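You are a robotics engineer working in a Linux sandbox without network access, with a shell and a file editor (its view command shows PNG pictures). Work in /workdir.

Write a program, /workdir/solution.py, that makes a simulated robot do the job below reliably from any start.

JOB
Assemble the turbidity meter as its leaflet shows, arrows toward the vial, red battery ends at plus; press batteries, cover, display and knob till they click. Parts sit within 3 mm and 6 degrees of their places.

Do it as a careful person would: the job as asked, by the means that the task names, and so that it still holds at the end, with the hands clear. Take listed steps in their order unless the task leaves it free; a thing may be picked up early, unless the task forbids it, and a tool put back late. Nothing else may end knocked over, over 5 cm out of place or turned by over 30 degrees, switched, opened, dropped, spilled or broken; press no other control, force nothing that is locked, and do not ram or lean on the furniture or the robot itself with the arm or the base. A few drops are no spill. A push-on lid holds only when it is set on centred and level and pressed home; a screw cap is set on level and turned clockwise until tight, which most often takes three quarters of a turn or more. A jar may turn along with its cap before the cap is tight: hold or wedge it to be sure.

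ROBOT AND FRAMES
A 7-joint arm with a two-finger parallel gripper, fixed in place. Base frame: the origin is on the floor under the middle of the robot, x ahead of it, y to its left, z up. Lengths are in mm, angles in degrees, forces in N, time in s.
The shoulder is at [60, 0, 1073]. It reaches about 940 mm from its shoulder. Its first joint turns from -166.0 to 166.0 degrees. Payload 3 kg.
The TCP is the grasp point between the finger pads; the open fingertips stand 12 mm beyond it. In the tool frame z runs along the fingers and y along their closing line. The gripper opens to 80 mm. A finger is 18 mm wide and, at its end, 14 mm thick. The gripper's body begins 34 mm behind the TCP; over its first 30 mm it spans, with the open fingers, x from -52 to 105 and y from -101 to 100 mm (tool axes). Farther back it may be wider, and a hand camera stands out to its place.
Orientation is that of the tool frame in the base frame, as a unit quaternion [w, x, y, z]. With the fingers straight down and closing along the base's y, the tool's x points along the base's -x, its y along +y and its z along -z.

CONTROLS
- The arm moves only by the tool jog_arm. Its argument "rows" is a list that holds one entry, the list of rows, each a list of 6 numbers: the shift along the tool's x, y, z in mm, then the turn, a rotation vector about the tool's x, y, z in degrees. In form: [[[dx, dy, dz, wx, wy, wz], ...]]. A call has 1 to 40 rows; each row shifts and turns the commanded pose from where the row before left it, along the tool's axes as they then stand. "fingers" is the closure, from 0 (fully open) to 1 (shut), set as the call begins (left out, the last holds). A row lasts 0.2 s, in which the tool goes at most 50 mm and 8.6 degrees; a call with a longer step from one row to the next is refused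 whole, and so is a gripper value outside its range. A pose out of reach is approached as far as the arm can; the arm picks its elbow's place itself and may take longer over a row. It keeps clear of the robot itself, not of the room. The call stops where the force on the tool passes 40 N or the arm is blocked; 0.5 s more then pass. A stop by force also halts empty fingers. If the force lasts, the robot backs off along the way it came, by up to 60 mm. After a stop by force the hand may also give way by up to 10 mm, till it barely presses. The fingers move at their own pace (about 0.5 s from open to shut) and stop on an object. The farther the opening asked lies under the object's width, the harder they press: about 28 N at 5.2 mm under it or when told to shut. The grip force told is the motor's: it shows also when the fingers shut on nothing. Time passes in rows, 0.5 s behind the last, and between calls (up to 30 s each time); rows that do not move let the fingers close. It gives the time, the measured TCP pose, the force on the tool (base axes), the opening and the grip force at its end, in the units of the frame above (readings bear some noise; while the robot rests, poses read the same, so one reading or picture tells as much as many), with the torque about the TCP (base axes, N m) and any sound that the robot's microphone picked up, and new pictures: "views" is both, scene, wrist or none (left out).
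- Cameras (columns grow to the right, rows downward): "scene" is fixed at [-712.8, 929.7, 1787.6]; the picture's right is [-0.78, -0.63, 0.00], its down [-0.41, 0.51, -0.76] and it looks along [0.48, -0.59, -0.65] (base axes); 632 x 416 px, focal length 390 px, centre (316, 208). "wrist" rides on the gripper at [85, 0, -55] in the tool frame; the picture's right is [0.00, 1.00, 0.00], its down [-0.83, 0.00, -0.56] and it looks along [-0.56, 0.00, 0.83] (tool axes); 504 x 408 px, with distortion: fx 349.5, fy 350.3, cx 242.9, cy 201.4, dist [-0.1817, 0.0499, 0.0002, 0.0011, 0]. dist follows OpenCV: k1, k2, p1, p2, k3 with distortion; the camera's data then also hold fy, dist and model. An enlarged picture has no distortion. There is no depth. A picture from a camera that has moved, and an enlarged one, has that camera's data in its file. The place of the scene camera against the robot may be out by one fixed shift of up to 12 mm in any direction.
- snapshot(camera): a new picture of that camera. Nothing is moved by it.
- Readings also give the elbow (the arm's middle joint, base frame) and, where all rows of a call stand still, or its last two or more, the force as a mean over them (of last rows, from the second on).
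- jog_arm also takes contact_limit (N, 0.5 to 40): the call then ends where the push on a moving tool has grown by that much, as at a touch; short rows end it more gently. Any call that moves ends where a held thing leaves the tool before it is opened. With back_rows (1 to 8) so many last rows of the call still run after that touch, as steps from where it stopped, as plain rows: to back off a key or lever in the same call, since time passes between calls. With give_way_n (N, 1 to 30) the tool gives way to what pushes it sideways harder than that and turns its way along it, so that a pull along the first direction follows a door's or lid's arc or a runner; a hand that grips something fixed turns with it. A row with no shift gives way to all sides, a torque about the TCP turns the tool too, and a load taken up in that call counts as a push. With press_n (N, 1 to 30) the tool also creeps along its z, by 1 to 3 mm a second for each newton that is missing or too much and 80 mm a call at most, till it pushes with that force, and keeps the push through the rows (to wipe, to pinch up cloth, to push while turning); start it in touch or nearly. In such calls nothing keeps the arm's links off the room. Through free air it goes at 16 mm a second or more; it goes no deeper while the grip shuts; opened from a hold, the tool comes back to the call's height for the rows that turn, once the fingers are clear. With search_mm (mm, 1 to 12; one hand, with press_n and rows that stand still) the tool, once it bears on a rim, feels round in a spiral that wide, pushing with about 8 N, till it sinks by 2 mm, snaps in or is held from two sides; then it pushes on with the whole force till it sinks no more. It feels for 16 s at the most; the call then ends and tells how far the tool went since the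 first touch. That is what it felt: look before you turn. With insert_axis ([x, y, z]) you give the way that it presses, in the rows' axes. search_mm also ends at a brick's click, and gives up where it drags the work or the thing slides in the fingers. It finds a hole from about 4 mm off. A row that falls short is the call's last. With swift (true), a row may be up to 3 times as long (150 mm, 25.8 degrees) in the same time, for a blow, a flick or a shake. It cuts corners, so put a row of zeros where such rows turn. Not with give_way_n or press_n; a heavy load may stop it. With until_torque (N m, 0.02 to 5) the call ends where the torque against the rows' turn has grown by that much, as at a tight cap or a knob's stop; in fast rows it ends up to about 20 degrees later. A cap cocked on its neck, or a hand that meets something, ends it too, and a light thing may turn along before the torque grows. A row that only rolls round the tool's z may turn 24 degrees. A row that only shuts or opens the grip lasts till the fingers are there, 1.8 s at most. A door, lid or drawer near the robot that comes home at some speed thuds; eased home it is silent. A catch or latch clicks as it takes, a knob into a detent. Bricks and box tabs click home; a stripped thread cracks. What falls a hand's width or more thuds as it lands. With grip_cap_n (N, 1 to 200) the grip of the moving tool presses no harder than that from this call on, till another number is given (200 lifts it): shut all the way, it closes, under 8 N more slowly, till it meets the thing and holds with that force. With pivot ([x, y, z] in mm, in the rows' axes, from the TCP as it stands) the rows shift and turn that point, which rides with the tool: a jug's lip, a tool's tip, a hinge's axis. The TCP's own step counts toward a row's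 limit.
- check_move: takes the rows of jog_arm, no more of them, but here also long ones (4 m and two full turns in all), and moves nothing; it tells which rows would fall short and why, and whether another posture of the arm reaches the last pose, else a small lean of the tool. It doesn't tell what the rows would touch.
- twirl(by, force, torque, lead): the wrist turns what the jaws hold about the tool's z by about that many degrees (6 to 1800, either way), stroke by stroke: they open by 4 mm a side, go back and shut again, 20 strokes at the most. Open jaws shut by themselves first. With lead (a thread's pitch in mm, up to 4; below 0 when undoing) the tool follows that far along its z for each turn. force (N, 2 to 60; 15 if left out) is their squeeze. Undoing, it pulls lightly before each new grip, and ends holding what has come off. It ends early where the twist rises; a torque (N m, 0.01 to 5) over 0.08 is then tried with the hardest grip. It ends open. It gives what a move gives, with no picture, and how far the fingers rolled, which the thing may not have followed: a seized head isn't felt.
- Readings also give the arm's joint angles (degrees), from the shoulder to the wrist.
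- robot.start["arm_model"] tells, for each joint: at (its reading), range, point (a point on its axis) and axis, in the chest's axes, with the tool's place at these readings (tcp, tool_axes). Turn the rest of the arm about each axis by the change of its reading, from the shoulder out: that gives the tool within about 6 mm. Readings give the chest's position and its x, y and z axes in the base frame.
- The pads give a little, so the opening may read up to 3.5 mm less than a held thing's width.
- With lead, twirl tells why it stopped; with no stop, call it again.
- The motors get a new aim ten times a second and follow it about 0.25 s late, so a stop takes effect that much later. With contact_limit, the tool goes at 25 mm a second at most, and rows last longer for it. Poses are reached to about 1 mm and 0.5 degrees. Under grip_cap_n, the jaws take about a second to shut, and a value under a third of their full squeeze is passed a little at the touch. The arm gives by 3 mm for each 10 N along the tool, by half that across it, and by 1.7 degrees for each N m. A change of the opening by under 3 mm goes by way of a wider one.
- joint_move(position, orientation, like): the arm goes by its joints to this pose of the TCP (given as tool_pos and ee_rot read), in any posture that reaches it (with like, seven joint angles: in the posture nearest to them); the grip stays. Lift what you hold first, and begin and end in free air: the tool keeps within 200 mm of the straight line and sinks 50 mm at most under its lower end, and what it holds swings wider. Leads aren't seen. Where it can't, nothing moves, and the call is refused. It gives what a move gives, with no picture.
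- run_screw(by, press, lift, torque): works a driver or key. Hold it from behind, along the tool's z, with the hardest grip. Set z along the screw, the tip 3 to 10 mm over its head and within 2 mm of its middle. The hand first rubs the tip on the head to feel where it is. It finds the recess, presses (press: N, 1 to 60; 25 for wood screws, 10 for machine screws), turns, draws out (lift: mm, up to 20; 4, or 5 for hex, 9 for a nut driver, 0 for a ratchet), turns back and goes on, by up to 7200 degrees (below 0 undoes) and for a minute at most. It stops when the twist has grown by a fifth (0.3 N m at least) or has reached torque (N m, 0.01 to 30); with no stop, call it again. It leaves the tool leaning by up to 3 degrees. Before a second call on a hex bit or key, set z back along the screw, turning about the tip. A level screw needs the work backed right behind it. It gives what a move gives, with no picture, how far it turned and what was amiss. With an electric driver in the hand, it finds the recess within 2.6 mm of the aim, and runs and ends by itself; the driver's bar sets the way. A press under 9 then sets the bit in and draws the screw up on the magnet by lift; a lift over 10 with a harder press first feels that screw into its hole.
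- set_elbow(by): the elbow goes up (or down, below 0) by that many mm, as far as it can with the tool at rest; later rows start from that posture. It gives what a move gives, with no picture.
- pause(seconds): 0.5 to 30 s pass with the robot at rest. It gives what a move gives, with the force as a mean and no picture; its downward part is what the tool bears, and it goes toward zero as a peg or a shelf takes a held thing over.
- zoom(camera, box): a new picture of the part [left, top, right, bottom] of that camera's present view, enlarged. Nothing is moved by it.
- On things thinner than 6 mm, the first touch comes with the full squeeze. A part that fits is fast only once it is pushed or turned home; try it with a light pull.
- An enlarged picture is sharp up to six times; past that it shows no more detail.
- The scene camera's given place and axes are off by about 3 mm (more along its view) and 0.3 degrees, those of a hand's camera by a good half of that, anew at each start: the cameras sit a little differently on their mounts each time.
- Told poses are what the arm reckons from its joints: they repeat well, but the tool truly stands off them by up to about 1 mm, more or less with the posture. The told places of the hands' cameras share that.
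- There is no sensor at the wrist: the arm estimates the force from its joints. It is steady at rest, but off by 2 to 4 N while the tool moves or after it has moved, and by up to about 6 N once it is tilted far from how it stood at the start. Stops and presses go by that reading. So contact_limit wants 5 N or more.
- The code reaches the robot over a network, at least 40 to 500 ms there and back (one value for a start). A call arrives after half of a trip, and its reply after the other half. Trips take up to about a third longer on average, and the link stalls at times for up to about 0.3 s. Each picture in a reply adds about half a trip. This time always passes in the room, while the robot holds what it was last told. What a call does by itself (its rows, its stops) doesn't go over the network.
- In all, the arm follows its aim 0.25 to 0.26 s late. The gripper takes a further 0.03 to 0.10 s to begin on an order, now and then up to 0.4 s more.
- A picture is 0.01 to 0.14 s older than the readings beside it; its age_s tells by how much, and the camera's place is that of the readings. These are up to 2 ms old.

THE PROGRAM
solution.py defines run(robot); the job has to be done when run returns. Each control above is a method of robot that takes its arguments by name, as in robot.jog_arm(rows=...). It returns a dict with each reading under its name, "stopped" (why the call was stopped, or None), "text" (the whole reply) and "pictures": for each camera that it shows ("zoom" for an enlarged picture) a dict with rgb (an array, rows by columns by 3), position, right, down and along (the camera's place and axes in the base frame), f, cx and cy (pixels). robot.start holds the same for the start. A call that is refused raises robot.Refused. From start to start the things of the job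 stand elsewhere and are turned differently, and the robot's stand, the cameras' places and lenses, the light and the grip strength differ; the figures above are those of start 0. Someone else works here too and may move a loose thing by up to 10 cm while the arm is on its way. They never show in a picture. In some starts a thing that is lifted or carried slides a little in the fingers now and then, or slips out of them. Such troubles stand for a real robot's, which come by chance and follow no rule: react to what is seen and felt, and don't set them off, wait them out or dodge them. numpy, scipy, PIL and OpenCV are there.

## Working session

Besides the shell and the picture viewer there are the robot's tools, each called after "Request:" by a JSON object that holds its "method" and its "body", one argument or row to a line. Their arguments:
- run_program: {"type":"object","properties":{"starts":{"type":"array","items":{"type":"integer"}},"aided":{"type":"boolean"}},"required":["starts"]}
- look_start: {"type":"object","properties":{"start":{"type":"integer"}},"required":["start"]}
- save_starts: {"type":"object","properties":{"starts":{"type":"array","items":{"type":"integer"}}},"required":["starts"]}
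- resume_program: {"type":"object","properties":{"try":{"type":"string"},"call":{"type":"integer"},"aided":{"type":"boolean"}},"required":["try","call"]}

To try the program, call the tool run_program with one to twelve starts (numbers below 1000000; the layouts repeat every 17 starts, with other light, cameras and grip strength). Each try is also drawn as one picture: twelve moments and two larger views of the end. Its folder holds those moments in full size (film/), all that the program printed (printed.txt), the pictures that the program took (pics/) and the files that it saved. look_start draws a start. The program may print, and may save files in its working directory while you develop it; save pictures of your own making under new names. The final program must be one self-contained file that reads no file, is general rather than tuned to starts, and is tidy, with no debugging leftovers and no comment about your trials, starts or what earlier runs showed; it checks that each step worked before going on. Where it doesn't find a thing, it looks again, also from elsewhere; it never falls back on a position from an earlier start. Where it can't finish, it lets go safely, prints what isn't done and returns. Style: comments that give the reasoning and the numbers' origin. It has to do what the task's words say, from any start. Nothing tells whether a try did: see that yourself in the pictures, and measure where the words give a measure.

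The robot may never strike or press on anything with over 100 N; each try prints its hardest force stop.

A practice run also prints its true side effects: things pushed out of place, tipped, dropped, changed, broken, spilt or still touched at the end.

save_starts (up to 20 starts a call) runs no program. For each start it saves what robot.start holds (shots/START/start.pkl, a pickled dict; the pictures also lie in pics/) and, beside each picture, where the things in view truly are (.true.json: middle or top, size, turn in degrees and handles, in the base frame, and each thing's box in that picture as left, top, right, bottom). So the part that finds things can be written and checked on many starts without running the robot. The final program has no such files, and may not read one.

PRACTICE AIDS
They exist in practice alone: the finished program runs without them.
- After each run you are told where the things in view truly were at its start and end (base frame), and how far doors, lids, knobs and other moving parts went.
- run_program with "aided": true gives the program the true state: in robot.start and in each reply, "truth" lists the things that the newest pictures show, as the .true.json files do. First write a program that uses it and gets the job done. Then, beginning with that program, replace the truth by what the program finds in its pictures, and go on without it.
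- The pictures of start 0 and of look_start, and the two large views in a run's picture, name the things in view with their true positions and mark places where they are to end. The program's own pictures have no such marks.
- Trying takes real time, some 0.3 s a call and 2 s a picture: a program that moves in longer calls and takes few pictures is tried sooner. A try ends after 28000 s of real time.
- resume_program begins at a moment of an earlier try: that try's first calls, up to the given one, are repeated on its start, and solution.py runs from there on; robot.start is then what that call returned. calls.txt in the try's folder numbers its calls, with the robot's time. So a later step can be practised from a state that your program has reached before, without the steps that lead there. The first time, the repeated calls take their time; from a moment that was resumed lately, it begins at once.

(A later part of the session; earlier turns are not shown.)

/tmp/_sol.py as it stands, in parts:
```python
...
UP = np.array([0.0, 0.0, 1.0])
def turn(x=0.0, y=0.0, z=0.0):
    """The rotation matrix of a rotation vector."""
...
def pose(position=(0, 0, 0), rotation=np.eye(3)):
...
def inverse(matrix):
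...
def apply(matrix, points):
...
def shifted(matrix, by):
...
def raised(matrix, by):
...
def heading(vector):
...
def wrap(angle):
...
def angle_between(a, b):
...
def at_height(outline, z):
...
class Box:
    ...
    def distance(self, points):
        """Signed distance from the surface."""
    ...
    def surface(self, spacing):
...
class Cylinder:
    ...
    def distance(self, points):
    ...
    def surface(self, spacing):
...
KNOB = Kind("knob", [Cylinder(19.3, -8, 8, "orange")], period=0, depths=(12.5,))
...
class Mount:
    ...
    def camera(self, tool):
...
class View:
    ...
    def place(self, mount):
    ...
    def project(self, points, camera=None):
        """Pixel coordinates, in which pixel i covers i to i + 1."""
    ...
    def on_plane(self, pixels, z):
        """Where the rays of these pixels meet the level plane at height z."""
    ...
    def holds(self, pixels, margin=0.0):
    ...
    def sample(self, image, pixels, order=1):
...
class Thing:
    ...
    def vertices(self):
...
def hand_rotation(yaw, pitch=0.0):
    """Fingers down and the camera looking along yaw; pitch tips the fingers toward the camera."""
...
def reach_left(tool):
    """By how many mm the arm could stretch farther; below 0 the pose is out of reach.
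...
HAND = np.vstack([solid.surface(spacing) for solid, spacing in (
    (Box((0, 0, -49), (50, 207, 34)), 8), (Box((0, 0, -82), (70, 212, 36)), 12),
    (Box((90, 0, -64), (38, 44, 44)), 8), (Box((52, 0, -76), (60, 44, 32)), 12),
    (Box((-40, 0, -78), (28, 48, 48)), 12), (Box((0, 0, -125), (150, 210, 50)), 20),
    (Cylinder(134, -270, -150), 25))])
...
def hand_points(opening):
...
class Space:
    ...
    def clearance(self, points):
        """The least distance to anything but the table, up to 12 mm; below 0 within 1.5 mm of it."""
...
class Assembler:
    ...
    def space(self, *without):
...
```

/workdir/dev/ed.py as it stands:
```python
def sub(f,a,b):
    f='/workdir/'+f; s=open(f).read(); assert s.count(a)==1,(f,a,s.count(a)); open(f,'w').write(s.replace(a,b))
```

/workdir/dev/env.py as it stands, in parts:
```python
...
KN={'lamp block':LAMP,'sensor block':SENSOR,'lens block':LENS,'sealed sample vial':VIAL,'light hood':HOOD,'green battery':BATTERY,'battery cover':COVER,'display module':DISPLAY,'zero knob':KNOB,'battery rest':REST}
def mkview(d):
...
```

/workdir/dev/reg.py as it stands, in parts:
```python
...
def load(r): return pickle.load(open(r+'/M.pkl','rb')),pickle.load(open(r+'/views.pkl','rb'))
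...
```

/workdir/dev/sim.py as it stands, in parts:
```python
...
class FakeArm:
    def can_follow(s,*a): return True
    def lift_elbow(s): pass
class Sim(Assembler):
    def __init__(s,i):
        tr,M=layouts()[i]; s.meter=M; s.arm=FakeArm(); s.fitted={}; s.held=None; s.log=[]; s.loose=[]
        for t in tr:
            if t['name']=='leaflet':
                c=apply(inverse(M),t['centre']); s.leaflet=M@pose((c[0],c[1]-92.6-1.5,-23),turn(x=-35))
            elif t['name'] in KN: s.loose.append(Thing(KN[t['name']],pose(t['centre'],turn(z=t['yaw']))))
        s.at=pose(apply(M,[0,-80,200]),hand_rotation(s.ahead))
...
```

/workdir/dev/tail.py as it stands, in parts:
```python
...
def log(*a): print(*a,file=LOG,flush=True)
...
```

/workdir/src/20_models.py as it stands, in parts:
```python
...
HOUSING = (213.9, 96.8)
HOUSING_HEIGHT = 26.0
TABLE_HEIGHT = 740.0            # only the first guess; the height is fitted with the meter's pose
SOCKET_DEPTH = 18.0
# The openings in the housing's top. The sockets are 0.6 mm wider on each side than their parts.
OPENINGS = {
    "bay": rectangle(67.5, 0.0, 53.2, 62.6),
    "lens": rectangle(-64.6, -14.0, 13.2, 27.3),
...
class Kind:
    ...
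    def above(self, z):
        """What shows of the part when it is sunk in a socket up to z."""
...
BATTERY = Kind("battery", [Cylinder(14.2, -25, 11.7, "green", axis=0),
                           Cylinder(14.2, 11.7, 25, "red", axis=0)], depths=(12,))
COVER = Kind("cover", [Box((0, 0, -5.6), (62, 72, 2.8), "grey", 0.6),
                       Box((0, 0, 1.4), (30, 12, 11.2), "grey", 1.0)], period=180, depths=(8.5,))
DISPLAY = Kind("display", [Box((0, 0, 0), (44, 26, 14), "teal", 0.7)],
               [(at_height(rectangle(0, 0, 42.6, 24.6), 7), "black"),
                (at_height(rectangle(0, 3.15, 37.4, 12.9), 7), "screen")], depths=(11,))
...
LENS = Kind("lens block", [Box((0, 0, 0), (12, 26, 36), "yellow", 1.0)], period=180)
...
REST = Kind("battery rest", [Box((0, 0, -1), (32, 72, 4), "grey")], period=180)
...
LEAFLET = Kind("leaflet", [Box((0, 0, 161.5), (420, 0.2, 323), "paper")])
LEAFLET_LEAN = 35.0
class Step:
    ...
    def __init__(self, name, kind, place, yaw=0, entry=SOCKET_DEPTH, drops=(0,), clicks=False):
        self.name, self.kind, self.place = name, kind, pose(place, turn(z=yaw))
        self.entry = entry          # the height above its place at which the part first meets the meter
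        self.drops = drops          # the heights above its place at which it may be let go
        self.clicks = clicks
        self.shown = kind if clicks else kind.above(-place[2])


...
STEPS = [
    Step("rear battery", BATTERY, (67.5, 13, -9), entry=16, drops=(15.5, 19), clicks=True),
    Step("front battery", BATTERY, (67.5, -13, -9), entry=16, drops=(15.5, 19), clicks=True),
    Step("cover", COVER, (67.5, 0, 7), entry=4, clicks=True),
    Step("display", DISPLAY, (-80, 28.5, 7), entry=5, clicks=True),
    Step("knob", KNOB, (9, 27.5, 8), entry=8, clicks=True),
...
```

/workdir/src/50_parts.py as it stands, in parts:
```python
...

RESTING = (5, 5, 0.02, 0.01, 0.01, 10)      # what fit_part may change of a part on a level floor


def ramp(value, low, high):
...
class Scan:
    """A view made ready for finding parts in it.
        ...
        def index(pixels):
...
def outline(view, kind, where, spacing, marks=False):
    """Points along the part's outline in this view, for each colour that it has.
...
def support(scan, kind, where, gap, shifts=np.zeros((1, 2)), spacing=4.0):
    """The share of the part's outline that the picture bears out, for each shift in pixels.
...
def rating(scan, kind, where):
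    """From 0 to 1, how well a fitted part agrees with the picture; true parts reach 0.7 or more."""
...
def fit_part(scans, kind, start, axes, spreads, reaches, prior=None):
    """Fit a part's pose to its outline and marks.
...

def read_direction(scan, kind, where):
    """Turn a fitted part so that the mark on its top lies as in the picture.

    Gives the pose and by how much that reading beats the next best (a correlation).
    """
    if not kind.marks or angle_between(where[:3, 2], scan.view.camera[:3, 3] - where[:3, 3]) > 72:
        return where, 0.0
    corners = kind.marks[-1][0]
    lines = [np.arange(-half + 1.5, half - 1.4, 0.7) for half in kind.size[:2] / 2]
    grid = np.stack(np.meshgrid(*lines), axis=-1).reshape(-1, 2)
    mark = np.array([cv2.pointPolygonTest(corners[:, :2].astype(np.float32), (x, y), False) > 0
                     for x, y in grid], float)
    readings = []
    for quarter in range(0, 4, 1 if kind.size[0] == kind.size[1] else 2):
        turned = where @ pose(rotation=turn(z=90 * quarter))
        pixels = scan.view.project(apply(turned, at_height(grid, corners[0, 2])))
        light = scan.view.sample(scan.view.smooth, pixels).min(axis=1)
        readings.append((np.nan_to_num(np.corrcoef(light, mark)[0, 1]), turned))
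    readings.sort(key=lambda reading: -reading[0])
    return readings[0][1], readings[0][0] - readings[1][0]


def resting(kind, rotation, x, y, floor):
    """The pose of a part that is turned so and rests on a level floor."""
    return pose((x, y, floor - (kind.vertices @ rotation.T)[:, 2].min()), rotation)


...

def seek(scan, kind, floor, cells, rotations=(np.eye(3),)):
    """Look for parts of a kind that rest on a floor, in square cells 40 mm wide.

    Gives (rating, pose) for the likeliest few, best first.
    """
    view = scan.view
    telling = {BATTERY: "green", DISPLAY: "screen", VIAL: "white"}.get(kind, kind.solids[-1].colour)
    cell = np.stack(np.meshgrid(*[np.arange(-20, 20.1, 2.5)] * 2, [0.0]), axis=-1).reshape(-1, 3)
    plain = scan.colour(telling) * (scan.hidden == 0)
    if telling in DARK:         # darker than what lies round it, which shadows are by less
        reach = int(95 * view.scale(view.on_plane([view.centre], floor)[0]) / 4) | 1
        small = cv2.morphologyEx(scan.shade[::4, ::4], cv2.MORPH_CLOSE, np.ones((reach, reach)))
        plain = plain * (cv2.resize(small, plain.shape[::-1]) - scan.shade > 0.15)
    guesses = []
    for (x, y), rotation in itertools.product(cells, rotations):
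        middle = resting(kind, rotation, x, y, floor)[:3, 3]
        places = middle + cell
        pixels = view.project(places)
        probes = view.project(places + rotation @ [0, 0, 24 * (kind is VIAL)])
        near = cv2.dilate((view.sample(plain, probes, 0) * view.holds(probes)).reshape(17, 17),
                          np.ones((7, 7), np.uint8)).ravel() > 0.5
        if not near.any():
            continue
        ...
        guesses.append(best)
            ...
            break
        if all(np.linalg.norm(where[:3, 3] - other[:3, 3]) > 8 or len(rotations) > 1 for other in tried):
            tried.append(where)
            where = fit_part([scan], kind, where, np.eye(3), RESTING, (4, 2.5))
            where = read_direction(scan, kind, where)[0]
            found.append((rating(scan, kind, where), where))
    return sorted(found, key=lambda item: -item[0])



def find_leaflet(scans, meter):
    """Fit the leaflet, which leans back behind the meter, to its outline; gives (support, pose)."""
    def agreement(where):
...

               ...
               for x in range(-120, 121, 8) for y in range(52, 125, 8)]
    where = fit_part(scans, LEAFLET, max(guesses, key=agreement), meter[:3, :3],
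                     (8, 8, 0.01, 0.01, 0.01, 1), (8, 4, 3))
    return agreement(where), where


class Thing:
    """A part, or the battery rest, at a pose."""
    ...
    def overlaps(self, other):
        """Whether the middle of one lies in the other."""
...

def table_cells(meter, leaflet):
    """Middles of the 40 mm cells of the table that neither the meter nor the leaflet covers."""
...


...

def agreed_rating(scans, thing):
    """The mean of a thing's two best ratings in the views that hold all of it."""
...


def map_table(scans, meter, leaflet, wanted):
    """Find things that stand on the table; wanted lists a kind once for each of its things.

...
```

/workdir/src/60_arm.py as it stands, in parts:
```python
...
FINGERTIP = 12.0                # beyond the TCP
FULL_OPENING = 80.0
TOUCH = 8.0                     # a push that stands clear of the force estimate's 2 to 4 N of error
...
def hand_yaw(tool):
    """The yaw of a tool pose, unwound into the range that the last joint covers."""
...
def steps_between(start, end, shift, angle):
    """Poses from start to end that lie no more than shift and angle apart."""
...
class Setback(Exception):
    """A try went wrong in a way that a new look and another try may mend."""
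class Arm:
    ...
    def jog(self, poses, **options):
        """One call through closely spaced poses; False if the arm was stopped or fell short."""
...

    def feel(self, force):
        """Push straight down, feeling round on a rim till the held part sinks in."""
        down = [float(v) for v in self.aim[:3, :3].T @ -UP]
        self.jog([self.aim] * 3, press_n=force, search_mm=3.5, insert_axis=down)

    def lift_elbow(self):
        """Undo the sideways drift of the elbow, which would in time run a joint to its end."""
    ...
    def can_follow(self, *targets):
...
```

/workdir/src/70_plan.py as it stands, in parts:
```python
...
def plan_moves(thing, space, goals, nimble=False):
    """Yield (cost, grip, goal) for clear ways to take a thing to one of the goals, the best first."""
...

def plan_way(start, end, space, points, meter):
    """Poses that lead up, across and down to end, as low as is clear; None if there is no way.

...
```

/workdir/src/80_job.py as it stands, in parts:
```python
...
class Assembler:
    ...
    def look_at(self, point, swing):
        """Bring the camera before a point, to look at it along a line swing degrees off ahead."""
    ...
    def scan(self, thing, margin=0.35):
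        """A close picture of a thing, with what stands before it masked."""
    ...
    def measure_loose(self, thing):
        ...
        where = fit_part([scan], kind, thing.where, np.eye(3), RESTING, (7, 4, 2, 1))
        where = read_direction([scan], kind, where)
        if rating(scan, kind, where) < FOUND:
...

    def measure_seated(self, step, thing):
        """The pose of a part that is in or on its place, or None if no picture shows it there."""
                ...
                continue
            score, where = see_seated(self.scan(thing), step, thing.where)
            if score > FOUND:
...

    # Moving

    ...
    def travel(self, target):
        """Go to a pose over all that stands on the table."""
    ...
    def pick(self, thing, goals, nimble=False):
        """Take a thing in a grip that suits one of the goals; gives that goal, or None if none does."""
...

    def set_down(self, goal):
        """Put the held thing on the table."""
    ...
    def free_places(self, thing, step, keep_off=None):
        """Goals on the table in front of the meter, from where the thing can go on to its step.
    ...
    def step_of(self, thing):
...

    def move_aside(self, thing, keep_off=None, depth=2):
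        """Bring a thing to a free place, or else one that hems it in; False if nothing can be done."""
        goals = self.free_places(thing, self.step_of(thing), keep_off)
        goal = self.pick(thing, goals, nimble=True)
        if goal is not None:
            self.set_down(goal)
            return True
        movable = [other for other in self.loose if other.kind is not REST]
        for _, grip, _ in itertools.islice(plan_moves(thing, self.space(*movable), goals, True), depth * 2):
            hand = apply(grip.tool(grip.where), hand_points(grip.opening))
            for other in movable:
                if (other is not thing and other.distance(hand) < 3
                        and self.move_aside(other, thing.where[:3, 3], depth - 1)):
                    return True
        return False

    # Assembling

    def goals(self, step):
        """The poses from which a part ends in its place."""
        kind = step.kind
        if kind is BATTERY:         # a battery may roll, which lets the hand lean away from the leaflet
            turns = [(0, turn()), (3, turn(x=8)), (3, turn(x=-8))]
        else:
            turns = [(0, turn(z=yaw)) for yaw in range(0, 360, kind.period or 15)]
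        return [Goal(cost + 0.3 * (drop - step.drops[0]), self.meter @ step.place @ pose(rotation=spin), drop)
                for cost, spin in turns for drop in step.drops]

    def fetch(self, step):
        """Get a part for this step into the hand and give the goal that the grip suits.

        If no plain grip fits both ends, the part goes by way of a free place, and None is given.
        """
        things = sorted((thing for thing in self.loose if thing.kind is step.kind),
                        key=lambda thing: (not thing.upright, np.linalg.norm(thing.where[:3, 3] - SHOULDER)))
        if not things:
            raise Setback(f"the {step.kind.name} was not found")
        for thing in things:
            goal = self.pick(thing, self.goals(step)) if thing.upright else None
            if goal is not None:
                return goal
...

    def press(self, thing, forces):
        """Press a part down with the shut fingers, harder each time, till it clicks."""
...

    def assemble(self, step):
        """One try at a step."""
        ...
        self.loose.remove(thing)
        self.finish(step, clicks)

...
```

View /workdir/dev/v.png

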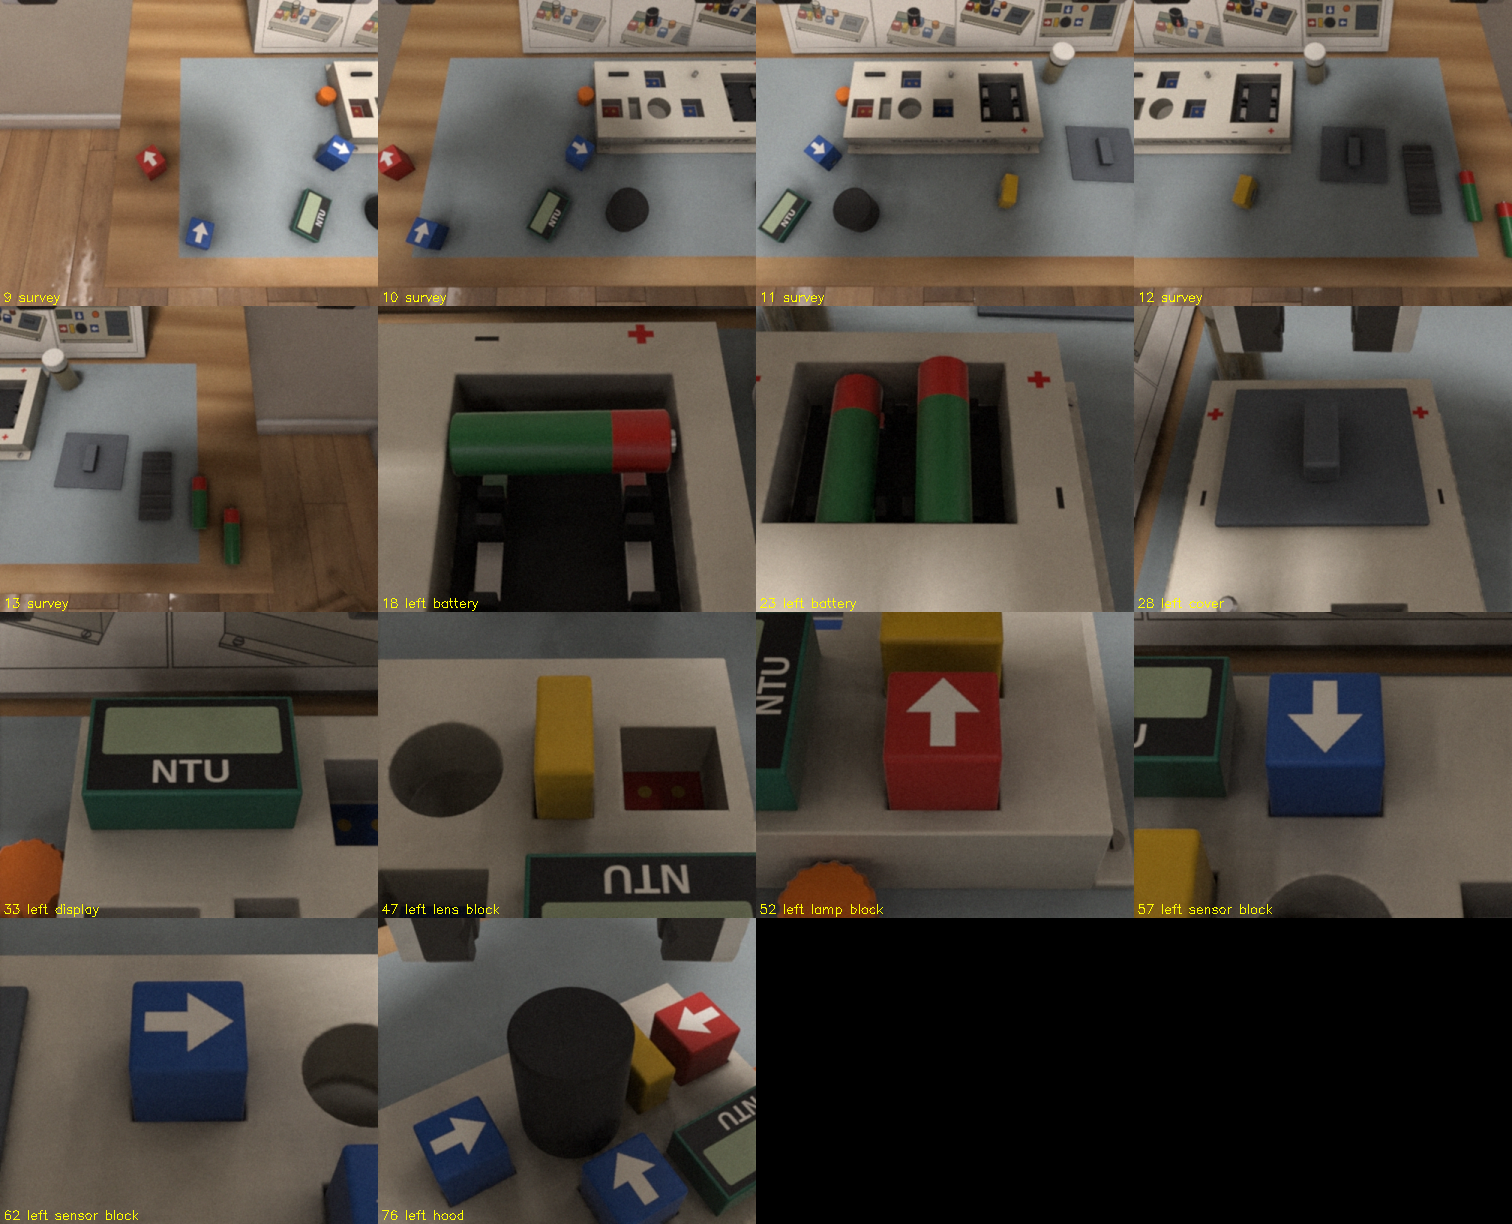

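```bash
cd /workdir/dev; export OMP_NUM_THREADS=1 OPENBLAS_NUM_THREADS=1; cp -r ../src /tmp/src_backup1; cat > t.py <<'E'
from ed import sub
P='src/50_parts.py'
sub('src/20_models.py','''SOCKET_DEPTH = 18.0
''','''SOCKET_DEPTH = 18.0
CLIP_HEIGHT = 6.0               # how far above its place a battery lies on its clips till it is pressed
REST_HEIGHT = 6.0
''')
sub('src/20_models.py','''        self.shown = kind if clicks else kind.above(-place[2])
''','')
sub(P,'''RESTING = (5, 5, 0.02, 0.01, 0.01, 10)      # what fit_part may change of a part on a level floor
''','''RESTING = (5, 5, 0.02, 0.01, 0.01, 10)      # what fit_part may change of a part on a level floor
FOUND = 0.55                                # the least rating at which a part counts as found
''')
s=open('/workdir/'+P).read()
a=s.index('def read_direction'); b=s.index('def resting')
s=s[:a]+'''def read_direction(scans, kind, where):
    """Turn a fitted part about its z so that the mark on its top lies as in the pictures."""
    if not kind.marks:
        return where
    quarters = range(0, 4, 1 if kind.size[0] == kind.size[1] else 2)
    return max((where @ pose(rotation=turn(z=90 * quarter)) for quarter in quarters),
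               key=lambda turned: sum(mark_match(scan.view, kind, turned) for scan in scans))


def mark_match(view, kind, where):
    """The correlation of the light mark on a part's top with the picture; 0 if the top is not seen."""
    if angle_between(where[:3, 2], view.camera[:3, 3] - where[:3, 3]) > 72:
        return 0.0
    corners = kind.marks[-1][0]
    lines = [np.arange(-half + 1.5, half - 1.4, 0.7) for half in kind.size[:2] / 2]
    grid = np.stack(np.meshgrid(*lines), axis=-1).reshape(-1, 2)
    mark = [cv2.pointPolygonTest(corners[:, :2].astype(np.float32), (x, y), False) > 0 for x, y in grid]
    light = view.sample(view.smooth, view.project(apply(where, at_height(grid, corners[0, 2])))).min(axis=1)
    return float(np.corrcoef(light, mark)[0, 1]) if np.ptp(light) > 0 else 0.0


def see_seated(scan, step, seat):
    """The rating and the pose of a part in or on its place, which leaves it little room sideways."""
    fits = []
    for height in (0, CLIP_HEIGHT) if step.kind is BATTERY else np.arange(0, step.entry + 1, 4.0)[:6]:
        shown = step.kind if step.clicks else step.kind.above(-step.place[2, 3] - height)
        where = fit_part([scan], shown, raised(seat, height), np.eye(3), (0.6, 0.6, 0.6, 0.01, 0.01, 2), (3, 1.5))
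        fits.append((support(scan, shown, where, 0.8, spacing=1.5)[0], rating(scan, shown, where), where))
    _, score, where = max(fits, key=lambda fit: fit[0])
    return score, read_direction([scan], step.kind, where)


def is_still_there(scan, thing):
    return support(scan, thing.kind, thing.where, 2.5)[0] > 0.4


'''+s[b:]
s=s.replace('where = read_direction(scan, kind, where)[0]','where = read_direction([scan], kind, where)')
s=s.replace('''    return sorted(found, key=lambda item: -item[0])



def''','''    return sorted(found, key=lambda item: -item[0])


def''')
s=s.replace('''to its outline; gives (support, pose)."""''','''to its outline."""''')
s=s.replace('''    where = fit_part(scans, LEAFLET, max(guesses, key=agreement), meter[:3, :3],
                     (8, 8, 0.01, 0.01, 0.01, 1), (8, 4, 3))
    return agreement(where), where
''','''    return fit_part(scans, LEAFLET, max(guesses, key=agreement), meter[:3, :3],
                    (8, 8, 0.01, 0.01, 0.01, 1), (8, 4, 3))
''')
a=s.index('def map_table')
s=s[:a]+'''def attitudes(kind):
    """The ways in which a fallen part may lie, as far as they differ in outline."""
    turns = {LENS: (turn(y=90), turn(x=90)), DISPLAY: (turn(x=90), turn(x=-90), turn(x=180)),
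             BATTERY: (), COVER: ()}
    return (turn(), *turns.get(kind, [turn(y=90)]))


def candidates(scans, kind, floor, cells, rotations):
    """Rated things of a kind, each fitted to all the views that show it."""
    guesses = [guess for scan in scans for rotation in rotations
               for guess in seek(scan, kind, floor, cells, rotation)]
    found, tried = [], []
    for score, where in sorted(guesses, key=lambda guess: -guess[0]):
        if score < 0.3 or any(np.linalg.norm(where[:3, 3] - other[:3, 3]) < 6
                              and np.allclose(where[2, :3], other[2, :3], atol=0.3) for other in tried):
            continue
        tried.append(where)
        near = [scan for scan in scans if scan.view.holds(scan.view.project(where[:3, 3]))]
        thing = Thing(kind, fit_part(near, kind, where, np.eye(3), RESTING, (4, 2)))
        found.append((agreed_rating(near, thing), thing))
    return found


def map_table(scans, meter, leaflet, wanted, fallen):
    """Find the loose things; wanted lists a kind once for each of its things.

    The fallen kinds are also sought on their sides and on the housing.
    """
    grid = np.stack(np.meshgrid(np.arange(-400, 401, 40), np.arange(-200, 201, 40)), -1).reshape(-1, 2)
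    cells, floor = apply(meter, at_height(grid, 0)), meter[2, 3] - HOUSING_HEIGHT
    table, housing = cells[is_open(cells, meter, leaflet, -20), :2], cells[is_over(cells, meter, HOUSING, 20), :2]
    rated = []
    for kind in dict.fromkeys(wanted):
        rotations = attitudes(kind)[:None if kind in fallen else 1]
        rated += [(score, thing) for score, thing in candidates(scans, kind, floor, table, rotations)
                  if is_open(thing.where[:3, 3], meter, leaflet, 3)]
        if kind in fallen:
            rated += [(score, thing) for score, thing in candidates(scans, kind, meter[2, 3], housing, rotations)
                      if is_over(thing.where[:3, 3], meter, HOUSING, 0)]
    found, wanted = [], list(wanted)
    for score, thing in sorted(rated, key=lambda candidate: -candidate[0]):
        if score > FOUND - 0.05 and thing.kind in wanted and not any(
                thing.overlaps(other) for other in found if {thing.kind, other.kind} != {BATTERY, REST}):
            wanted.remove(thing.kind)
            found.append(thing)
    for rest, thing in itertools.permutations(found, 2):
        if rest.kind is REST and is_over(thing.where[:3, 3], rest.where, REST.size[:2], 0):
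            thing.where = fit_part(scans, thing.kind, raised(thing.where, REST_HEIGHT), np.eye(3), RESTING, (6, 3))
    map_table.all = rated
    return found


def settle(scans, thing, floors):
    return thing.where
'''
a=s.index('def table_cells'); b=s.index('def agreed_rating')
s=s[:a]+'''def is_over(points, frame, size, margin):
    """Whether points lie, seen from above, within a margin of a rectangle round a frame's origin."""
    return (np.abs(apply(inverse(frame), points)[..., :2]) < np.array(size) / 2 + margin).all(axis=-1)


def is_open(points, meter, leaflet, margin):
    """Whether points lie, seen from above, by a margin off the housing and the leaflet."""
    behind = apply(inverse(leaflet @ pose(rotation=turn(x=LEAFLET_LEAN))), points)
    return (~is_over(points, meter, HOUSING, margin)
            & ((np.abs(behind[..., 0]) > LEAFLET.size[0] / 2 + margin) | (behind[..., 1] < -margin)))


'''+s[b:]
s=s.replace('def seek(scan, kind, floor, cells, rotations=(np.eye(3),)):','def seek(scan, kind, floor, cells, rotation):')
s=s.replace('''"""Look for parts of a kind that rest on a floor, in square cells 40 mm wide.''','''"""Look for parts of a kind that rest on a floor in one attitude, in square cells 40 mm wide.''')
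s=s.replace('for (x, y), rotation in itertools.product(cells, rotations):','for x, y in cells:')
s=s.replace(' > 8 or len(rotations) > 1 for other',' > 8 for other')
open('/workdir/'+P,'w').write(s)
sub('src/80_job.py','score, where = see_seated(self.scan(thing), step, thing.where)','score, where = see_seated(self.scan(thing), step, self.meter @ step.place)')
E
python t.py
cat > seat.py <<'E'
# seated check on saved 'left' views
from env import *
from multiprocessing import Pool
cv2.setNumThreads(1)
K={k.name:k for k in KN.values()}
def one(r):
    (M,white,L),V=pickle.load(open(r+'/M.pkl','rb')),pickle.load(open(r+'/views.pkl','rb')); o=[]
    for i,(t,d) in enumerate(V):
        if not t.startswith('left'): continue
        k=K[t[5:]]; v=mkview(d); sc=Scan(v,white,(),True)
        c=v.on_plane([[v.width/2,v.height/2]],770)[0]
        st=min((s for s in STEPS if s.kind is k),key=lambda s:np.linalg.norm((M@s.place)[:3,3]-c))
        seat=M@st.place; q,w=see_seated(sc,st,seat); off=inverse(seat)@w
        tr=min([np.r_[np.linalg.norm(x['centre']-seat[:3,3]),x['centre']-seat[:3,3]] for x in d['truth'] if KN.get(x['name']) is k],key=lambda a:a[0],default=np.zeros(4))
        o.append('%s#%d %.2f z%.1f/%.1f y%.0f%s'%(k.name[:4],i,q,off[2,3],tr[3],heading(off[:3,0]),' FAR' if tr[0]>10 else ''))
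    return r[14:],o
if __name__=='__main__':
    with Pool(2) as P:
        for r,o in P.imap(one,[r for p in sys.argv[1:] for r in sorted(glob.glob('/workdir/runs/%s*'%p))]): print(r,' | '.join(o))
E
python seat.py 013 014
```

```text
013_start0 batt#17 0.76 z7.3/6.5 y0 | batt#21 0.82 z7.0/6.5 y-0 | cove#25 1.00 z2.1/0.5 y-0 | knob#41 1.00 z0.4/0.5 y-0 | lens#45 0.91 z0.3/0.5 y0 | lamp#49 0.71 z0.5/0.5 y-0 | sens#53 1.00 z2.0/0.5 y-0 | sens#57 0.88 z0.9/0.5 y0 | vial#61 0.90 z3.3/0.5 y0 | hood#65 1.00 z0.4/0.5 y-1
013_start1 batt#17 0.98 z6.9/7.0 y0 | batt#21 0.80 z7.0/7.0 y0 | cove#25 1.00 z1.8/1.0 y0 | knob#41 1.00 z2.5/1.0 y-0 | lens#45 0.97 z1.0/1.0 y-0 | lamp#49 0.74 z0.3/1.0 y-0 | sens#69 1.00 z0.7/1.0 y-0
014_start2 batt#17 0.81 z6.0/6.3 y-0 | batt#22 0.80 z6.2/6.3 y0 | cove#27 1.00 z1.9/0.3 y0 | disp#38 1.00 z1.9/0.3 y0 | knob#43 1.00 z0.2/0.3 y-0 | lens#48 1.00 z0.3/0.3 y-0 | lamp#56 0.74 z0.3/0.3 y0 | sens#61 1.00 z0.5/0.3 y-0 | sens#66 1.00 z0.7/0.3 y0 | hood#80 0.98 z0.6/0.3 y-1
014_start3 batt#18 0.96 z6.6/5.9 y1 | batt#23 0.80 z6.7/6.9 y0 | cove#28 1.00 z1.6/0.9 y-0 | disp#33 1.00 z1.8/0.9 y0 | lens#47 1.00 z0.4/0.9 y-0 | lamp#52 1.00 z1.3/0.9 y-0 | sens#57 1.00 z1.8/0.9 y0 | sens#62 1.00 z0.7/0.9 y0 | hood#76 1.00 z-0.0/0.9 y-1
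014_start4 batt#18 0.98 z6.8/6.8 y-1 | batt#23 0.79 z6.3/6.8 y-0 | cove#31 1.00 z1.7/0.8 y-0 | disp#36 1.00 z1.6/0.8 y0 | knob#41 1.00 z0.4/0.8 y-0 | lens#49 1.00 z2.6/0.8 y-0 | lamp#54 0.73 z0.2/0.8 y-0 | sens#59 1.00 z1.8/0.8 y-1 | sens#64 1.00 z0.9/0.8 y0 | hood#78 0.91 z0.3/0.8 y1
014_start5 batt#18 0.81 z7.3/7.3 y-0 | batt#26 0.82 z7.1/7.3 y-0 | cove#31 1.00 z2.1/1.3 y0 | disp#39 1.00 z2.0/1.3 y0 | knob#44 1.00 z0.4/1.3 y0 | lens#49 1.00 z0.5/1.3 y0 | lamp#63 0.75 z0.3/1.3 y-0 | sens#68 0.86 z1.1/1.3 y-0 | sens#73 1.00 z0.9/1.3 y-0 | hood#87 1.00 z0.4/1.3 y0
014_start6 batt#25 0.55 z2.3/7.2 y-1 | batt#30 0.79 z7.4/7.2 y-0 | cove#35 1.00 z1.6/1.2 y0 | lens#124 0.97 z2.3/1.2 y0 | lamp#129 0.72 z0.3/1.2 y1 | sens#134 0.96 z1.0/1.2 y0 | sens#142 1.00 z0.7/1.2 y0 | hood#186 0.93 z0.5/1.2 y-1
014_start7 batt#21 0.76 z7.2/7.2 y-0 | batt#26 0.77 z7.4/7.2 y0 | cove#31 1.00 z2.4/1.2 y0 | disp#36 1.00 z1.6/1.2 y0 | lens#50 1.00 z0.6/1.2 y0 | lamp#55 0.74 z0.3/1.2 y-0 | sens#61 0.88 z0.5/1.2 y-0 | sens#66 0.98 z0.8/1.2 y1 | hood#90 0.95 z-0.1/1.2 y0
```

```bash
cd /workdir; python dev/sv.py 014_start6 3 0.9 '^(25|30|129) '; sed -n '/===== rear/,/===== cover/p' runs/014_start6/log.txt | grep -v '^   ' | cut -c1-200
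```

```text
===== rear battery
 plan battery [314, -137, -19] w 14 o 26 cost 0.0+4.0 yaw 3->90 lean 0->8 (19,)
 hover battery True #21 [ 1.38  0.33 -0.  ] err [ 1.64  0.87 -1.12] yaw -0 tilt 9
 seen #22 [ 0.29 -0.02 -1.24] 0.6
 seen #23 [ 0.43 -0.06 -0.86] 2.2
 held #23 [0. 0. 0.] [0. 0. 0.] err [-0.24  1.94 -0.96] yaw -0 tilt 4
 meter [-0.39  0.04  0.01]
 done True err [-0.41 -1.01 -7.22] yaw -0 tilt 12
===== front battery
 plan battery [314, -64, -19] w 14 o 26 cost 0.0+1.1 yaw 162->90 lean 0->0 (19,)
 hover battery True #26 [ 0.25  0.84 -0.01] err [-2.16  0.97 -1.12] yaw -0 tilt 9
 seen #27 [ 0.06  0.2  -1.11] 0.5
 seen #28 [ 0.68  0.06 -0.86] 2.8
 held #28 [ 0.61 -0.14  0.24] [0.   2.27 0.02] err [-0.1   0.46 -1.57] yaw -0 tilt 7
 meter [0.13 1.48 0.02]
 done True err [-0.41 -0.97 -7.22] yaw -0 tilt 7
===== cover
```

View /workdir/dev/v.png

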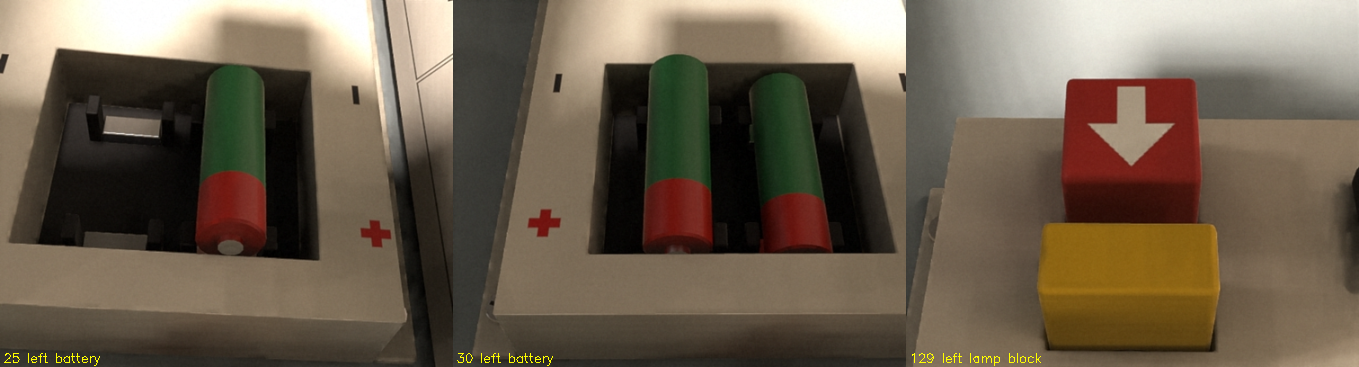

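```bash
cd /workdir/dev; export OMP_NUM_THREADS=1 OPENBLAS_NUM_THREADS=1; cat > t.py <<'E'
from sim import *
import env
def best(i):
    s=Sim(i); k=[t for t in s.loose if t.kind is KNOB][0]; s.loose=[t for t in s.loose if t.kind in(KNOB,REST)]
    sp=s.space(k); c=k.where[:3,3]; pts=hand_points(19.3+6); out=[]
    print(i,apply(inverse(s.meter),c).round(),'leaf',apply(inverse(s.meter),s.leaflet[:3,3]).round())
    for roll in (0,5,10,15,20):
        res=[]
        for sg in ((1,-1) if roll else (1,)):
          for yaw in range(-180,180,5):
            for pitch in range(-55,61,5):
              R=turn(z=s.ahead+yaw)@turn(x=sg*roll)@hand_rotation(0,pitch)
              tool=pose(c,R); low=apply(tool,pts[len(HAND):])[:,2].min(); tool=raised(tool,sp.floor+2.2-low)
              for off in (0,4,-4):
                t=shifted(tool,turn(z=s.ahead+yaw)@[off,0,0])
                r=min(reach_left(t),reach_left(raised(t,30)))
                if r<0: continue
                cl=sp.clearance(apply(t,pts))
                if cl>-3: cl=min(cl,sp.clearance(apply(raised(t,25),pts)))
                res.append((round(min(cl,r-9),1),round(cl,1),round(r),yaw,pitch,sg*roll,off))
        print('  ',[tuple(float(v) for v in r) for r in sorted(res)[::-1][:3]])
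with Pool(2) as P: P.map(best,(7,3,16))
E
time python t.py
```

```text
3 [-116.   10.  -18.] leaf [ 16.  77. -23.]
   [(-1.0, -1.0, 147.0, 45.0, -55.0, 0.0, -4.0), (-1.0, -1.0, 147.0, 40.0, -45.0, 0.0, -4.0), (-1.0, -1.0, 147.0, 40.0, -50.0, 0.0, -4.0)]
   [(-0.0, -0.0, 81.0, 95.0, 5.0, -5.0, 4.0), (-0.0, -0.0, 22.0, -85.0, -5.0, 5.0, -4.0), (-0.3, -0.3, 79.0, 95.0, 10.0, -5.0, 4.0)]
   [(2.9, 2.9, 97.0, 90.0, 0.0, -10.0, 4.0), (2.9, 2.9, 17.0, -90.0, 0.0, 10.0, -4.0), (2.8, 2.8, 94.0, 90.0, 5.0, -10.0, 4.0)]
   [(2.9, 2.9, 111.0, 90.0, 0.0, -15.0, 4.0), (2.9, 2.9, 17.0, -90.0, 0.0, 15.0, -4.0), (2.8, 2.8, 108.0, 90.0, 5.0, -15.0, 4.0)]
   [(2.8, 2.8, 120.0, 90.0, 5.0, -20.0, 4.0), (2.8, 2.8, 17.0, -90.0, -5.0, 20.0, -4.0), (2.5, 2.5, 127.0, 85.0, -10.0, -20.0, 4.0)]
7 [216. 147. -18.] leaf [-41.  74. -23.]
   [(-1.0, -1.0, 47.0, 5.0, -50.0, 0.0, -4.0), (-1.0, -1.0, 47.0, 0.0, -50.0, 0.0, -4.0), (-1.0, -1.0, 47.0, -5.0, -45.0, 0.0, -4.0)]
   [(-1.0, -1.0, 48.0, -5.0, -45.0, -5.0, -4.0), (-1.0, -1.0, 48.0, -10.0, -45.0, -5.0, -4.0), (-1.0, -1.0, 48.0, -15.0, -45.0, 5.0, -4.0)]
   [(-1.0, -1.0, 48.0, 15.0, -50.0, -10.0, -4.0), (-1.0, -1.0, 48.0, 15.0, -55.0, -10.0, -4.0), (-1.0, -1.0, 48.0, 10.0, -45.0, -10.0, -4.0)]
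   [(4.4, 4.4, 13.0, 60.0, -25.0, -15.0, -4.0), (2.1, 2.1, 12.0, 60.0, -25.0, -15.0, 0.0), (0.9, 0.9, 18.0, 55.0, -25.0, -15.0, -4.0)]
   [(7.9, 7.9, 19.0, 65.0, -25.0, -20.0, -4.0), (5.4, 5.4, 24.0, 60.0, -25.0, -20.0, -4.0), (4.7, 11.0, 14.0, 70.0, -25.0, -20.0, -4.0)]
16 [130.  32. -18.] leaf [  0.  80. -23.]
   [(-1.0, -1.0, 160.0, 40.0, -30.0, 0.0, 4.0), (-1.0, -1.0, 160.0, 40.0, -30.0, 0.0, 0.0), (-1.0, -1.0, 160.0, 40.0, -35.0, 0.0, 4.0)]
   [(0.5, 0.5, 144.0, 55.0, -25.0, -5.0, -4.0), (0.1, 0.1, 74.0, 125.0, 30.0, -5.0, -4.0), (-0.1, -0.1, 74.0, 125.0, 35.0, -5.0, -4.0)]
   [(4.3, 4.3, 79.0, 120.0, 25.0, -10.0, -4.0), (4.0, 4.0, 134.0, 65.0, -25.0, -10.0, -4.0), (4.0, 4.0, 79.0, 120.0, 30.0, -10.0, -4.0)]
   [(9.0, 9.0, 84.0, 115.0, 20.0, -15.0, -4.0), (8.3, 8.3, 84.0, 115.0, 25.0, -15.0, -4.0), (8.2, 8.2, 89.0, 110.0, 20.0, -15.0, -4.0)]
   [(12.0, 12.0, 94.0, 105.0, 10.0, -20.0, -4.0), (12.0, 12.0, 89.0, 110.0, 15.0, -20.0, -4.0), (11.9, 11.9, 89.0, 110.0, 10.0, -20.0, -4.0)]
real	0m41.177s
user	1m6.735s
sys	0m0.079s
```

```bash
cd /workdir/dev; export OMP_NUM_THREADS=1 OPENBLAS_NUM_THREADS=1; cat > t.py <<'E'
from ed import sub
J='src/80_job.py'; P='src/70_plan.py'
sub(P,'''def plan_way(''','''def plan_touch(thing, space, shift):
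    """The pose in which the shut fingertips can bear on a thing's top and draw it by a shift, or None."""
    points, best = hand_points(0), (np.inf, None)
    top = np.r_[thing.where[:2, 3], thing.vertices[:, 2].max()]
    way = shift / np.linalg.norm(shift)
    for roll, pitch, yaw in itertools.product((0, 12, -12, 24, -24), (0, 20, -20), range(0, 360, 30)):
        cost = 0.3 * (abs(roll) + abs(pitch))
        rotation = turn(z=yaw) @ turn(x=roll) @ hand_rotation(0, pitch)
        tips = points[len(HAND):] @ rotation.T
        lowest = tips[tips[:, 2] < tips[:, 2].min() + 0.5].mean(axis=0)
        # Flat tips may sit ahead of the middle; an edge bears behind it, so that the thing does not tip.
        for ahead in (0, 7) if cost == 0 else (-3,):
            tool = pose(top + ahead * way - lowest, rotation)
            if cost < best[0]:
                room = space.cost(tool, points)
                if cost + room < best[0]:
                    room += sum(space.cost(shifted(tool, shift * share), points) for share in (0.5, 1)) / 2
                    best = min(best, (cost + room, tool), key=lambda plan: plan[0])
    return best[1]


def plan_way(''')
s=open('/workdir/'+J).read()
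a=s.index('    def move_aside'); b=s.index('    # Assembling')
s=s[:a]+'''    def move_aside(self, thing, keep_off=None, depth=2):
        """Bring a thing to a free place, or else one that hems it in; False if nothing can be done."""
        goals = self.free_places(thing, self.step_of(thing), keep_off)
        goal = self.pick(thing, goals, nimble=True)
        if goal is not None:
            self.set_down(goal)
            return True
        return self.make_room(thing, goals, True, depth) or self.drag(thing)

    def make_room(self, thing, goals, nimble, depth):
        """Move aside a loose thing that stands where the hand has to be to grip this one."""
        movable = [other for other in self.loose if other.kind is not REST]
        for _, grip, _ in itertools.islice(plan_moves(thing, self.space(*movable), goals, nimble), depth * 2):
            hand = apply(grip.tool(grip.where), hand_points(grip.opening))
            for other in movable:
                if (other is not thing and other.distance(hand) < 3
                        and self.move_aside(other, thing.where[:3, 3], depth - 1)):
                    return True
        return False

    def drag(self, thing):
        """Draw a thing that no grip can reach toward the open table, with the fingertips on its top."""
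        arm, space = self.arm, self.space(thing)
        body = apply(thing.where, np.vstack([solid.surface(5) for solid in thing.kind.solids]))
        body, options = body[body[:, 2] > self.floor + 2], []
        for bearing, length in itertools.product(range(180, 361, 15), (50, 90, 130)):
            shift = self.meter[:3, :3] @ turn(z=bearing) @ [length, 0, 0]
            moved = Thing(thing.kind, shifted(thing.where, shift))
            x, y, _ = apply(inverse(self.meter), moved.where[:3, 3])
            if abs(x) < 300 and y > -140 and all(
                    space.clearance(body + shift * way / length) > min(way / 6, 6) for way in range(10, length + 1, 10)):
                onward = next(plan_moves(moved, space, self.goals(self.step_of(thing))), [25])[0]
                options.append((min(onward, 25) + length / 20 + y / 15, shift))
        for _, shift in sorted(options, key=lambda option: option[0])[:6]:
            tool = plan_touch(thing, space, shift)
            if tool is not None and arm.can_follow(raised(tool, 60), tool, shifted(tool, shift)):
                arm.set_opening(0)
                self.travel(raised(tool, 50))
                before = thing.where
                self.measure_loose(thing)
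                tool = shifted(tool, thing.where[:3, 3] - before[:3, 3])
                arm.go(raised(tool, 6), pace=12, contact_limit=TOUCH)
                arm.go(raised(tool, -3), pace=3, contact_limit=5)
                arm.wipe(shift, TOUCH)
                arm.go(raised(arm.aim, 50), pace=10)
                arm.set_opening(FULL_OPENING)
                thing.where = shifted(thing.where, shift)
                return True
        return False

'''+s[b:]
a=s.index('    def press(self'); b=s.index('    def assemble(')
s=s[:a]+'''    def press(self, step):
        """Press a part down with the shut fingers till it clicks or stops; True if it is home then."""
        arm, clicks = self.arm, self.arm.clicks
        arm.set_opening(0)
        top = apply(self.meter @ step.place, [0, 0, step.kind.size[2] / 2 + FINGERTIP])
        tool = pose(top, hand_rotation(self.ahead))
        self.travel(raised(tool, 30))
        arm.go(raised(tool, 12), pace=10, contact_limit=TOUCH)
        for force in (15, 25) if step.clicks else (TOUCH,):
            arm.go(raised(tool, -10), pace=2, contact_limit=force)
            if arm.clicks > clicks:
                break
        home = arm.clicks > clicks if step.clicks else abs(arm.tool[2, 3] - tool[2, 3]) < 2.5
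        arm.go(raised(tool, 50), pace=15, rest=2)
        arm.set_opening(FULL_OPENING)
        return home

    def finish(self, step, clicked):
        """Check a part that was let go at its place; press it unless it is known to be home."""
        kind, seat = step.kind, self.meter @ step.place
        where, home = self.measure_seated(step), False
        if where is not None:
            off = inverse(seat) @ where
            if kind.period and abs(wrap(heading(off[:3, 0]) * 360 / kind.period)) > 45:
                raise Setback(f"the {kind.name} stands the wrong way round")
            home = clicked if step.clicks else off[2, 3] < 2.5
        if not (home or self.press(step) or clicked):
            raise Setback(f"the {kind.name} is not in its place")
        self.fitted[step] = Thing(kind, seat)

'''+s[b:]
a=s.index('    def measure_seated'); b=s.index('    # Moving')
s=s[:a]+'''    def measure_seated(self, step):
        """The pose of a part that is in or on its place, or None if no picture shows it there."""
        thing = Thing(step.kind, self.meter @ step.place)
        for swing in (None, 0, 70, -70):
            if swing is None or self.look_at(thing.where[:3, 3], swing):
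                score, where = see_seated(self.scan(thing), step, thing.where)
                if score > FOUND:
                    return where
        return None

'''+s[b:]
open('/workdir/'+J,'w').write(s)
sub(J,'self.finish(step, clicks)','self.finish(step, arm.clicks > clicks)')
sub(J,'''        for thing in things:
            goal = self.pick(thing, self.goals(step)) if thing.upright else None
''','''        goals = self.goals(step)
        in_place = Thing(step.kind, goals[0].where)
        if (next(plan_moves(in_place, self.space(*things[:1]), goals), None) is None
                and self.make_room(in_place, goals, False, 2)):
            return None
        for thing in things:
            goal = self.pick(thing, goals) if thing.upright else None
''')
sub('src/60_arm.py','''    def feel(self, force):
        """Push straight down, feeling round on a rim till the held part sinks in."""
        down = [float(v) for v in self.aim[:3, :3].T @ -UP]
        self.jog([self.aim] * 3, press_n=force, search_mm=3.5, insert_axis=down)
''','''    def bear_down(self, poses, force, **options):
        self.jog(poses, press_n=force, insert_axis=[float(v) for v in self.aim[:3, :3].T @ -UP], **options)

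    def feel(self, force):
        """Push straight down, feeling round on a rim till the held part sinks in."""
        self.bear_down([self.aim] * 3, force, search_mm=3.5)

    def wipe(self, shift, force):
        self.bear_down([self.aim] * 3 + steps_between(self.aim, shifted(self.aim, shift), 4, 7), force)
''')
sub('dev/sim.py','''    def set_down''','''    def travel(s,t): s.way(t,hand_points(0),None); s.log.append('DRAG yaw %.0f lean %.0f'%(hand_yaw(t)-s.ahead,angle_between(t[:3,2],-UP)))
    def measure_loose(s,t): pass
    def set_down''')
sub('dev/sim.py','''    def lift_elbow(s): pass
''','''    def lift_elbow(s): pass
    aim=np.eye(4)
    def set_opening(s,w): pass
    def go(s,*a,**k): pass
    def wipe(s,sh,f): s.log.append(sh.round())
''')
sub('dev/sim.py',"s.log=[];","s.log=s.arm.log=[];")
E
python t.py; time python sim.py
```

```text
0 12 3s disp[-249   43] lean 12>12 off -2 d0
1 12 4s sens[-128   16] lean 24>24 off 9 d0
2 12 6s disp[-209    6] lean 24>24 off 0 d0 lamp[121 -28] lean 12>12 off -4 d0
3 12 55s DRAG yaw 90 lean 0 [-113.   65.    0.]
4 12 6s cove[223  16] lean 24>24 off -5 d0 lens[-298   39] lean 12>12 off -4 d0
5 12 4s batt[241  30] lean 24>24 off 4 d0 disp[-278   67] lean 24>24 off -4 d0
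6 12 37s disp[179 -44] lean 0>0 off 0 d0 knob[125   8] lean 12>12 off -3 d0 sens[-286  -22] lean 12>12 off 4 d0
7 12 35s FAIL knob [array([216., 147.])]
8 12 2s
9 12 3s
10 12 4s batt[245  51] lean 24>24 off 4 d0
11 12 7s disp[-202  -48] lean 0>0 off 0 d0 lens[-283   80] lean 24>24 off -8 d0
12 12 2s
13 12 4s lamp[-252   66] lean 12>12 off 4 d0
14 12 6s disp[-245 -105] lean 0>0 off 0 d0 lens[-276   87] lean 36>36 off -7 d0
15 12 3s
16 12 54s batt[210 -99] lean 24>24 off -9 d0 disp[-216  -40] lean 0>0 off 0 d0 DRAG yaw -15 lean 12 [-92. -92.   0.] sens[-257  135] lean 48>48 off -14 d0
real	2m25.688s
user	3m49.759s
sys	0m0.149s
```

```bash
cd /workdir/dev; export OMP_NUM_THREADS=1 OPENBLAS_NUM_THREADS=1; cat > t.py <<'E'
from sim import *
s=Sim(7); k=[t for t in s.loose if t.kind is KNOB][0]
print([(t.kind.name[:4],*apply(inverse(s.meter),t.where[:3,3])[:2].round()) for t in s.loose])
s.loose=[t for t in s.loose if t.kind not in(BATTERY,COVER,DISPLAY)]
sp=s.space(k); points=hand_points(0); top=k.where[:3,3]+[0,0,8]; res=[]
for roll,pitch,yaw in itertools.product(range(-36,37,6),range(-50,51,10),range(-180,180,15)):
    R=turn(z=s.ahead+yaw)@turn(x=roll)@hand_rotation(0,pitch)
    tips=points[len(HAND):]@R.T; low=tips[tips[:,2]<tips[:,2].min()+.5].mean(0); t=pose(top-low,R)
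    r=min(reach_left(t),reach_left(raised(t,70)))
    if r>5: res.append((round(min(r-9,sp.clearance(apply(t,points))),1),round(r),roll,pitch,yaw))
print(*sorted(res)[::-1][:16],sep='\n')
E
python t.py
```

```text
[('lamp', np.float64(-161.0), np.float64(-69.0)), ('sens', np.float64(-221.0), np.float64(-144.0)), ('sens', np.float64(-303.0), np.float64(-54.0)), ('lens', np.float64(-103.0), np.float64(-147.0)), ('vial', np.float64(148.0), np.float64(-32.0)), ('hood', np.float64(271.0), np.float64(126.0)), ('batt', np.float64(288.0), np.float64(-113.0)), ('batt', np.float64(199.0), np.float64(-149.0)), ('cove', np.float64(98.0), np.float64(-110.0)), ('disp', np.float64(-33.0), np.float64(-110.0)), ('knob', np.float64(216.0), np.float64(147.0)), ('batt', np.float64(224.0), np.float64(-66.0))]
(np.float64(5.4), 24, -24, -30, 60)
(4.7, 14, -30, -20, 90)
(3.1, 12, -18, -30, 60)
(np.float64(1.9), 27, -30, -20, 75)
(np.float64(1.5), 14, -24, -20, 75)
(-1.0, 53, 36, -50, -15)
(-1.0, 53, 12, -50, 0)
(-1.0, 53, 6, -50, 0)
(-1.0, 53, -6, -50, -30)
(-1.0, 53, -18, -50, -15)
(-1.0, 52, 30, -50, -15)
(-1.0, 52, 24, -50, -15)
(-1.0, 52, 18, -50, 0)
(-1.0, 52, -6, -50, -15)
(-1.0, 52, -12, -50, -15)
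(-1.0, 52, -12, -50, -30)
```

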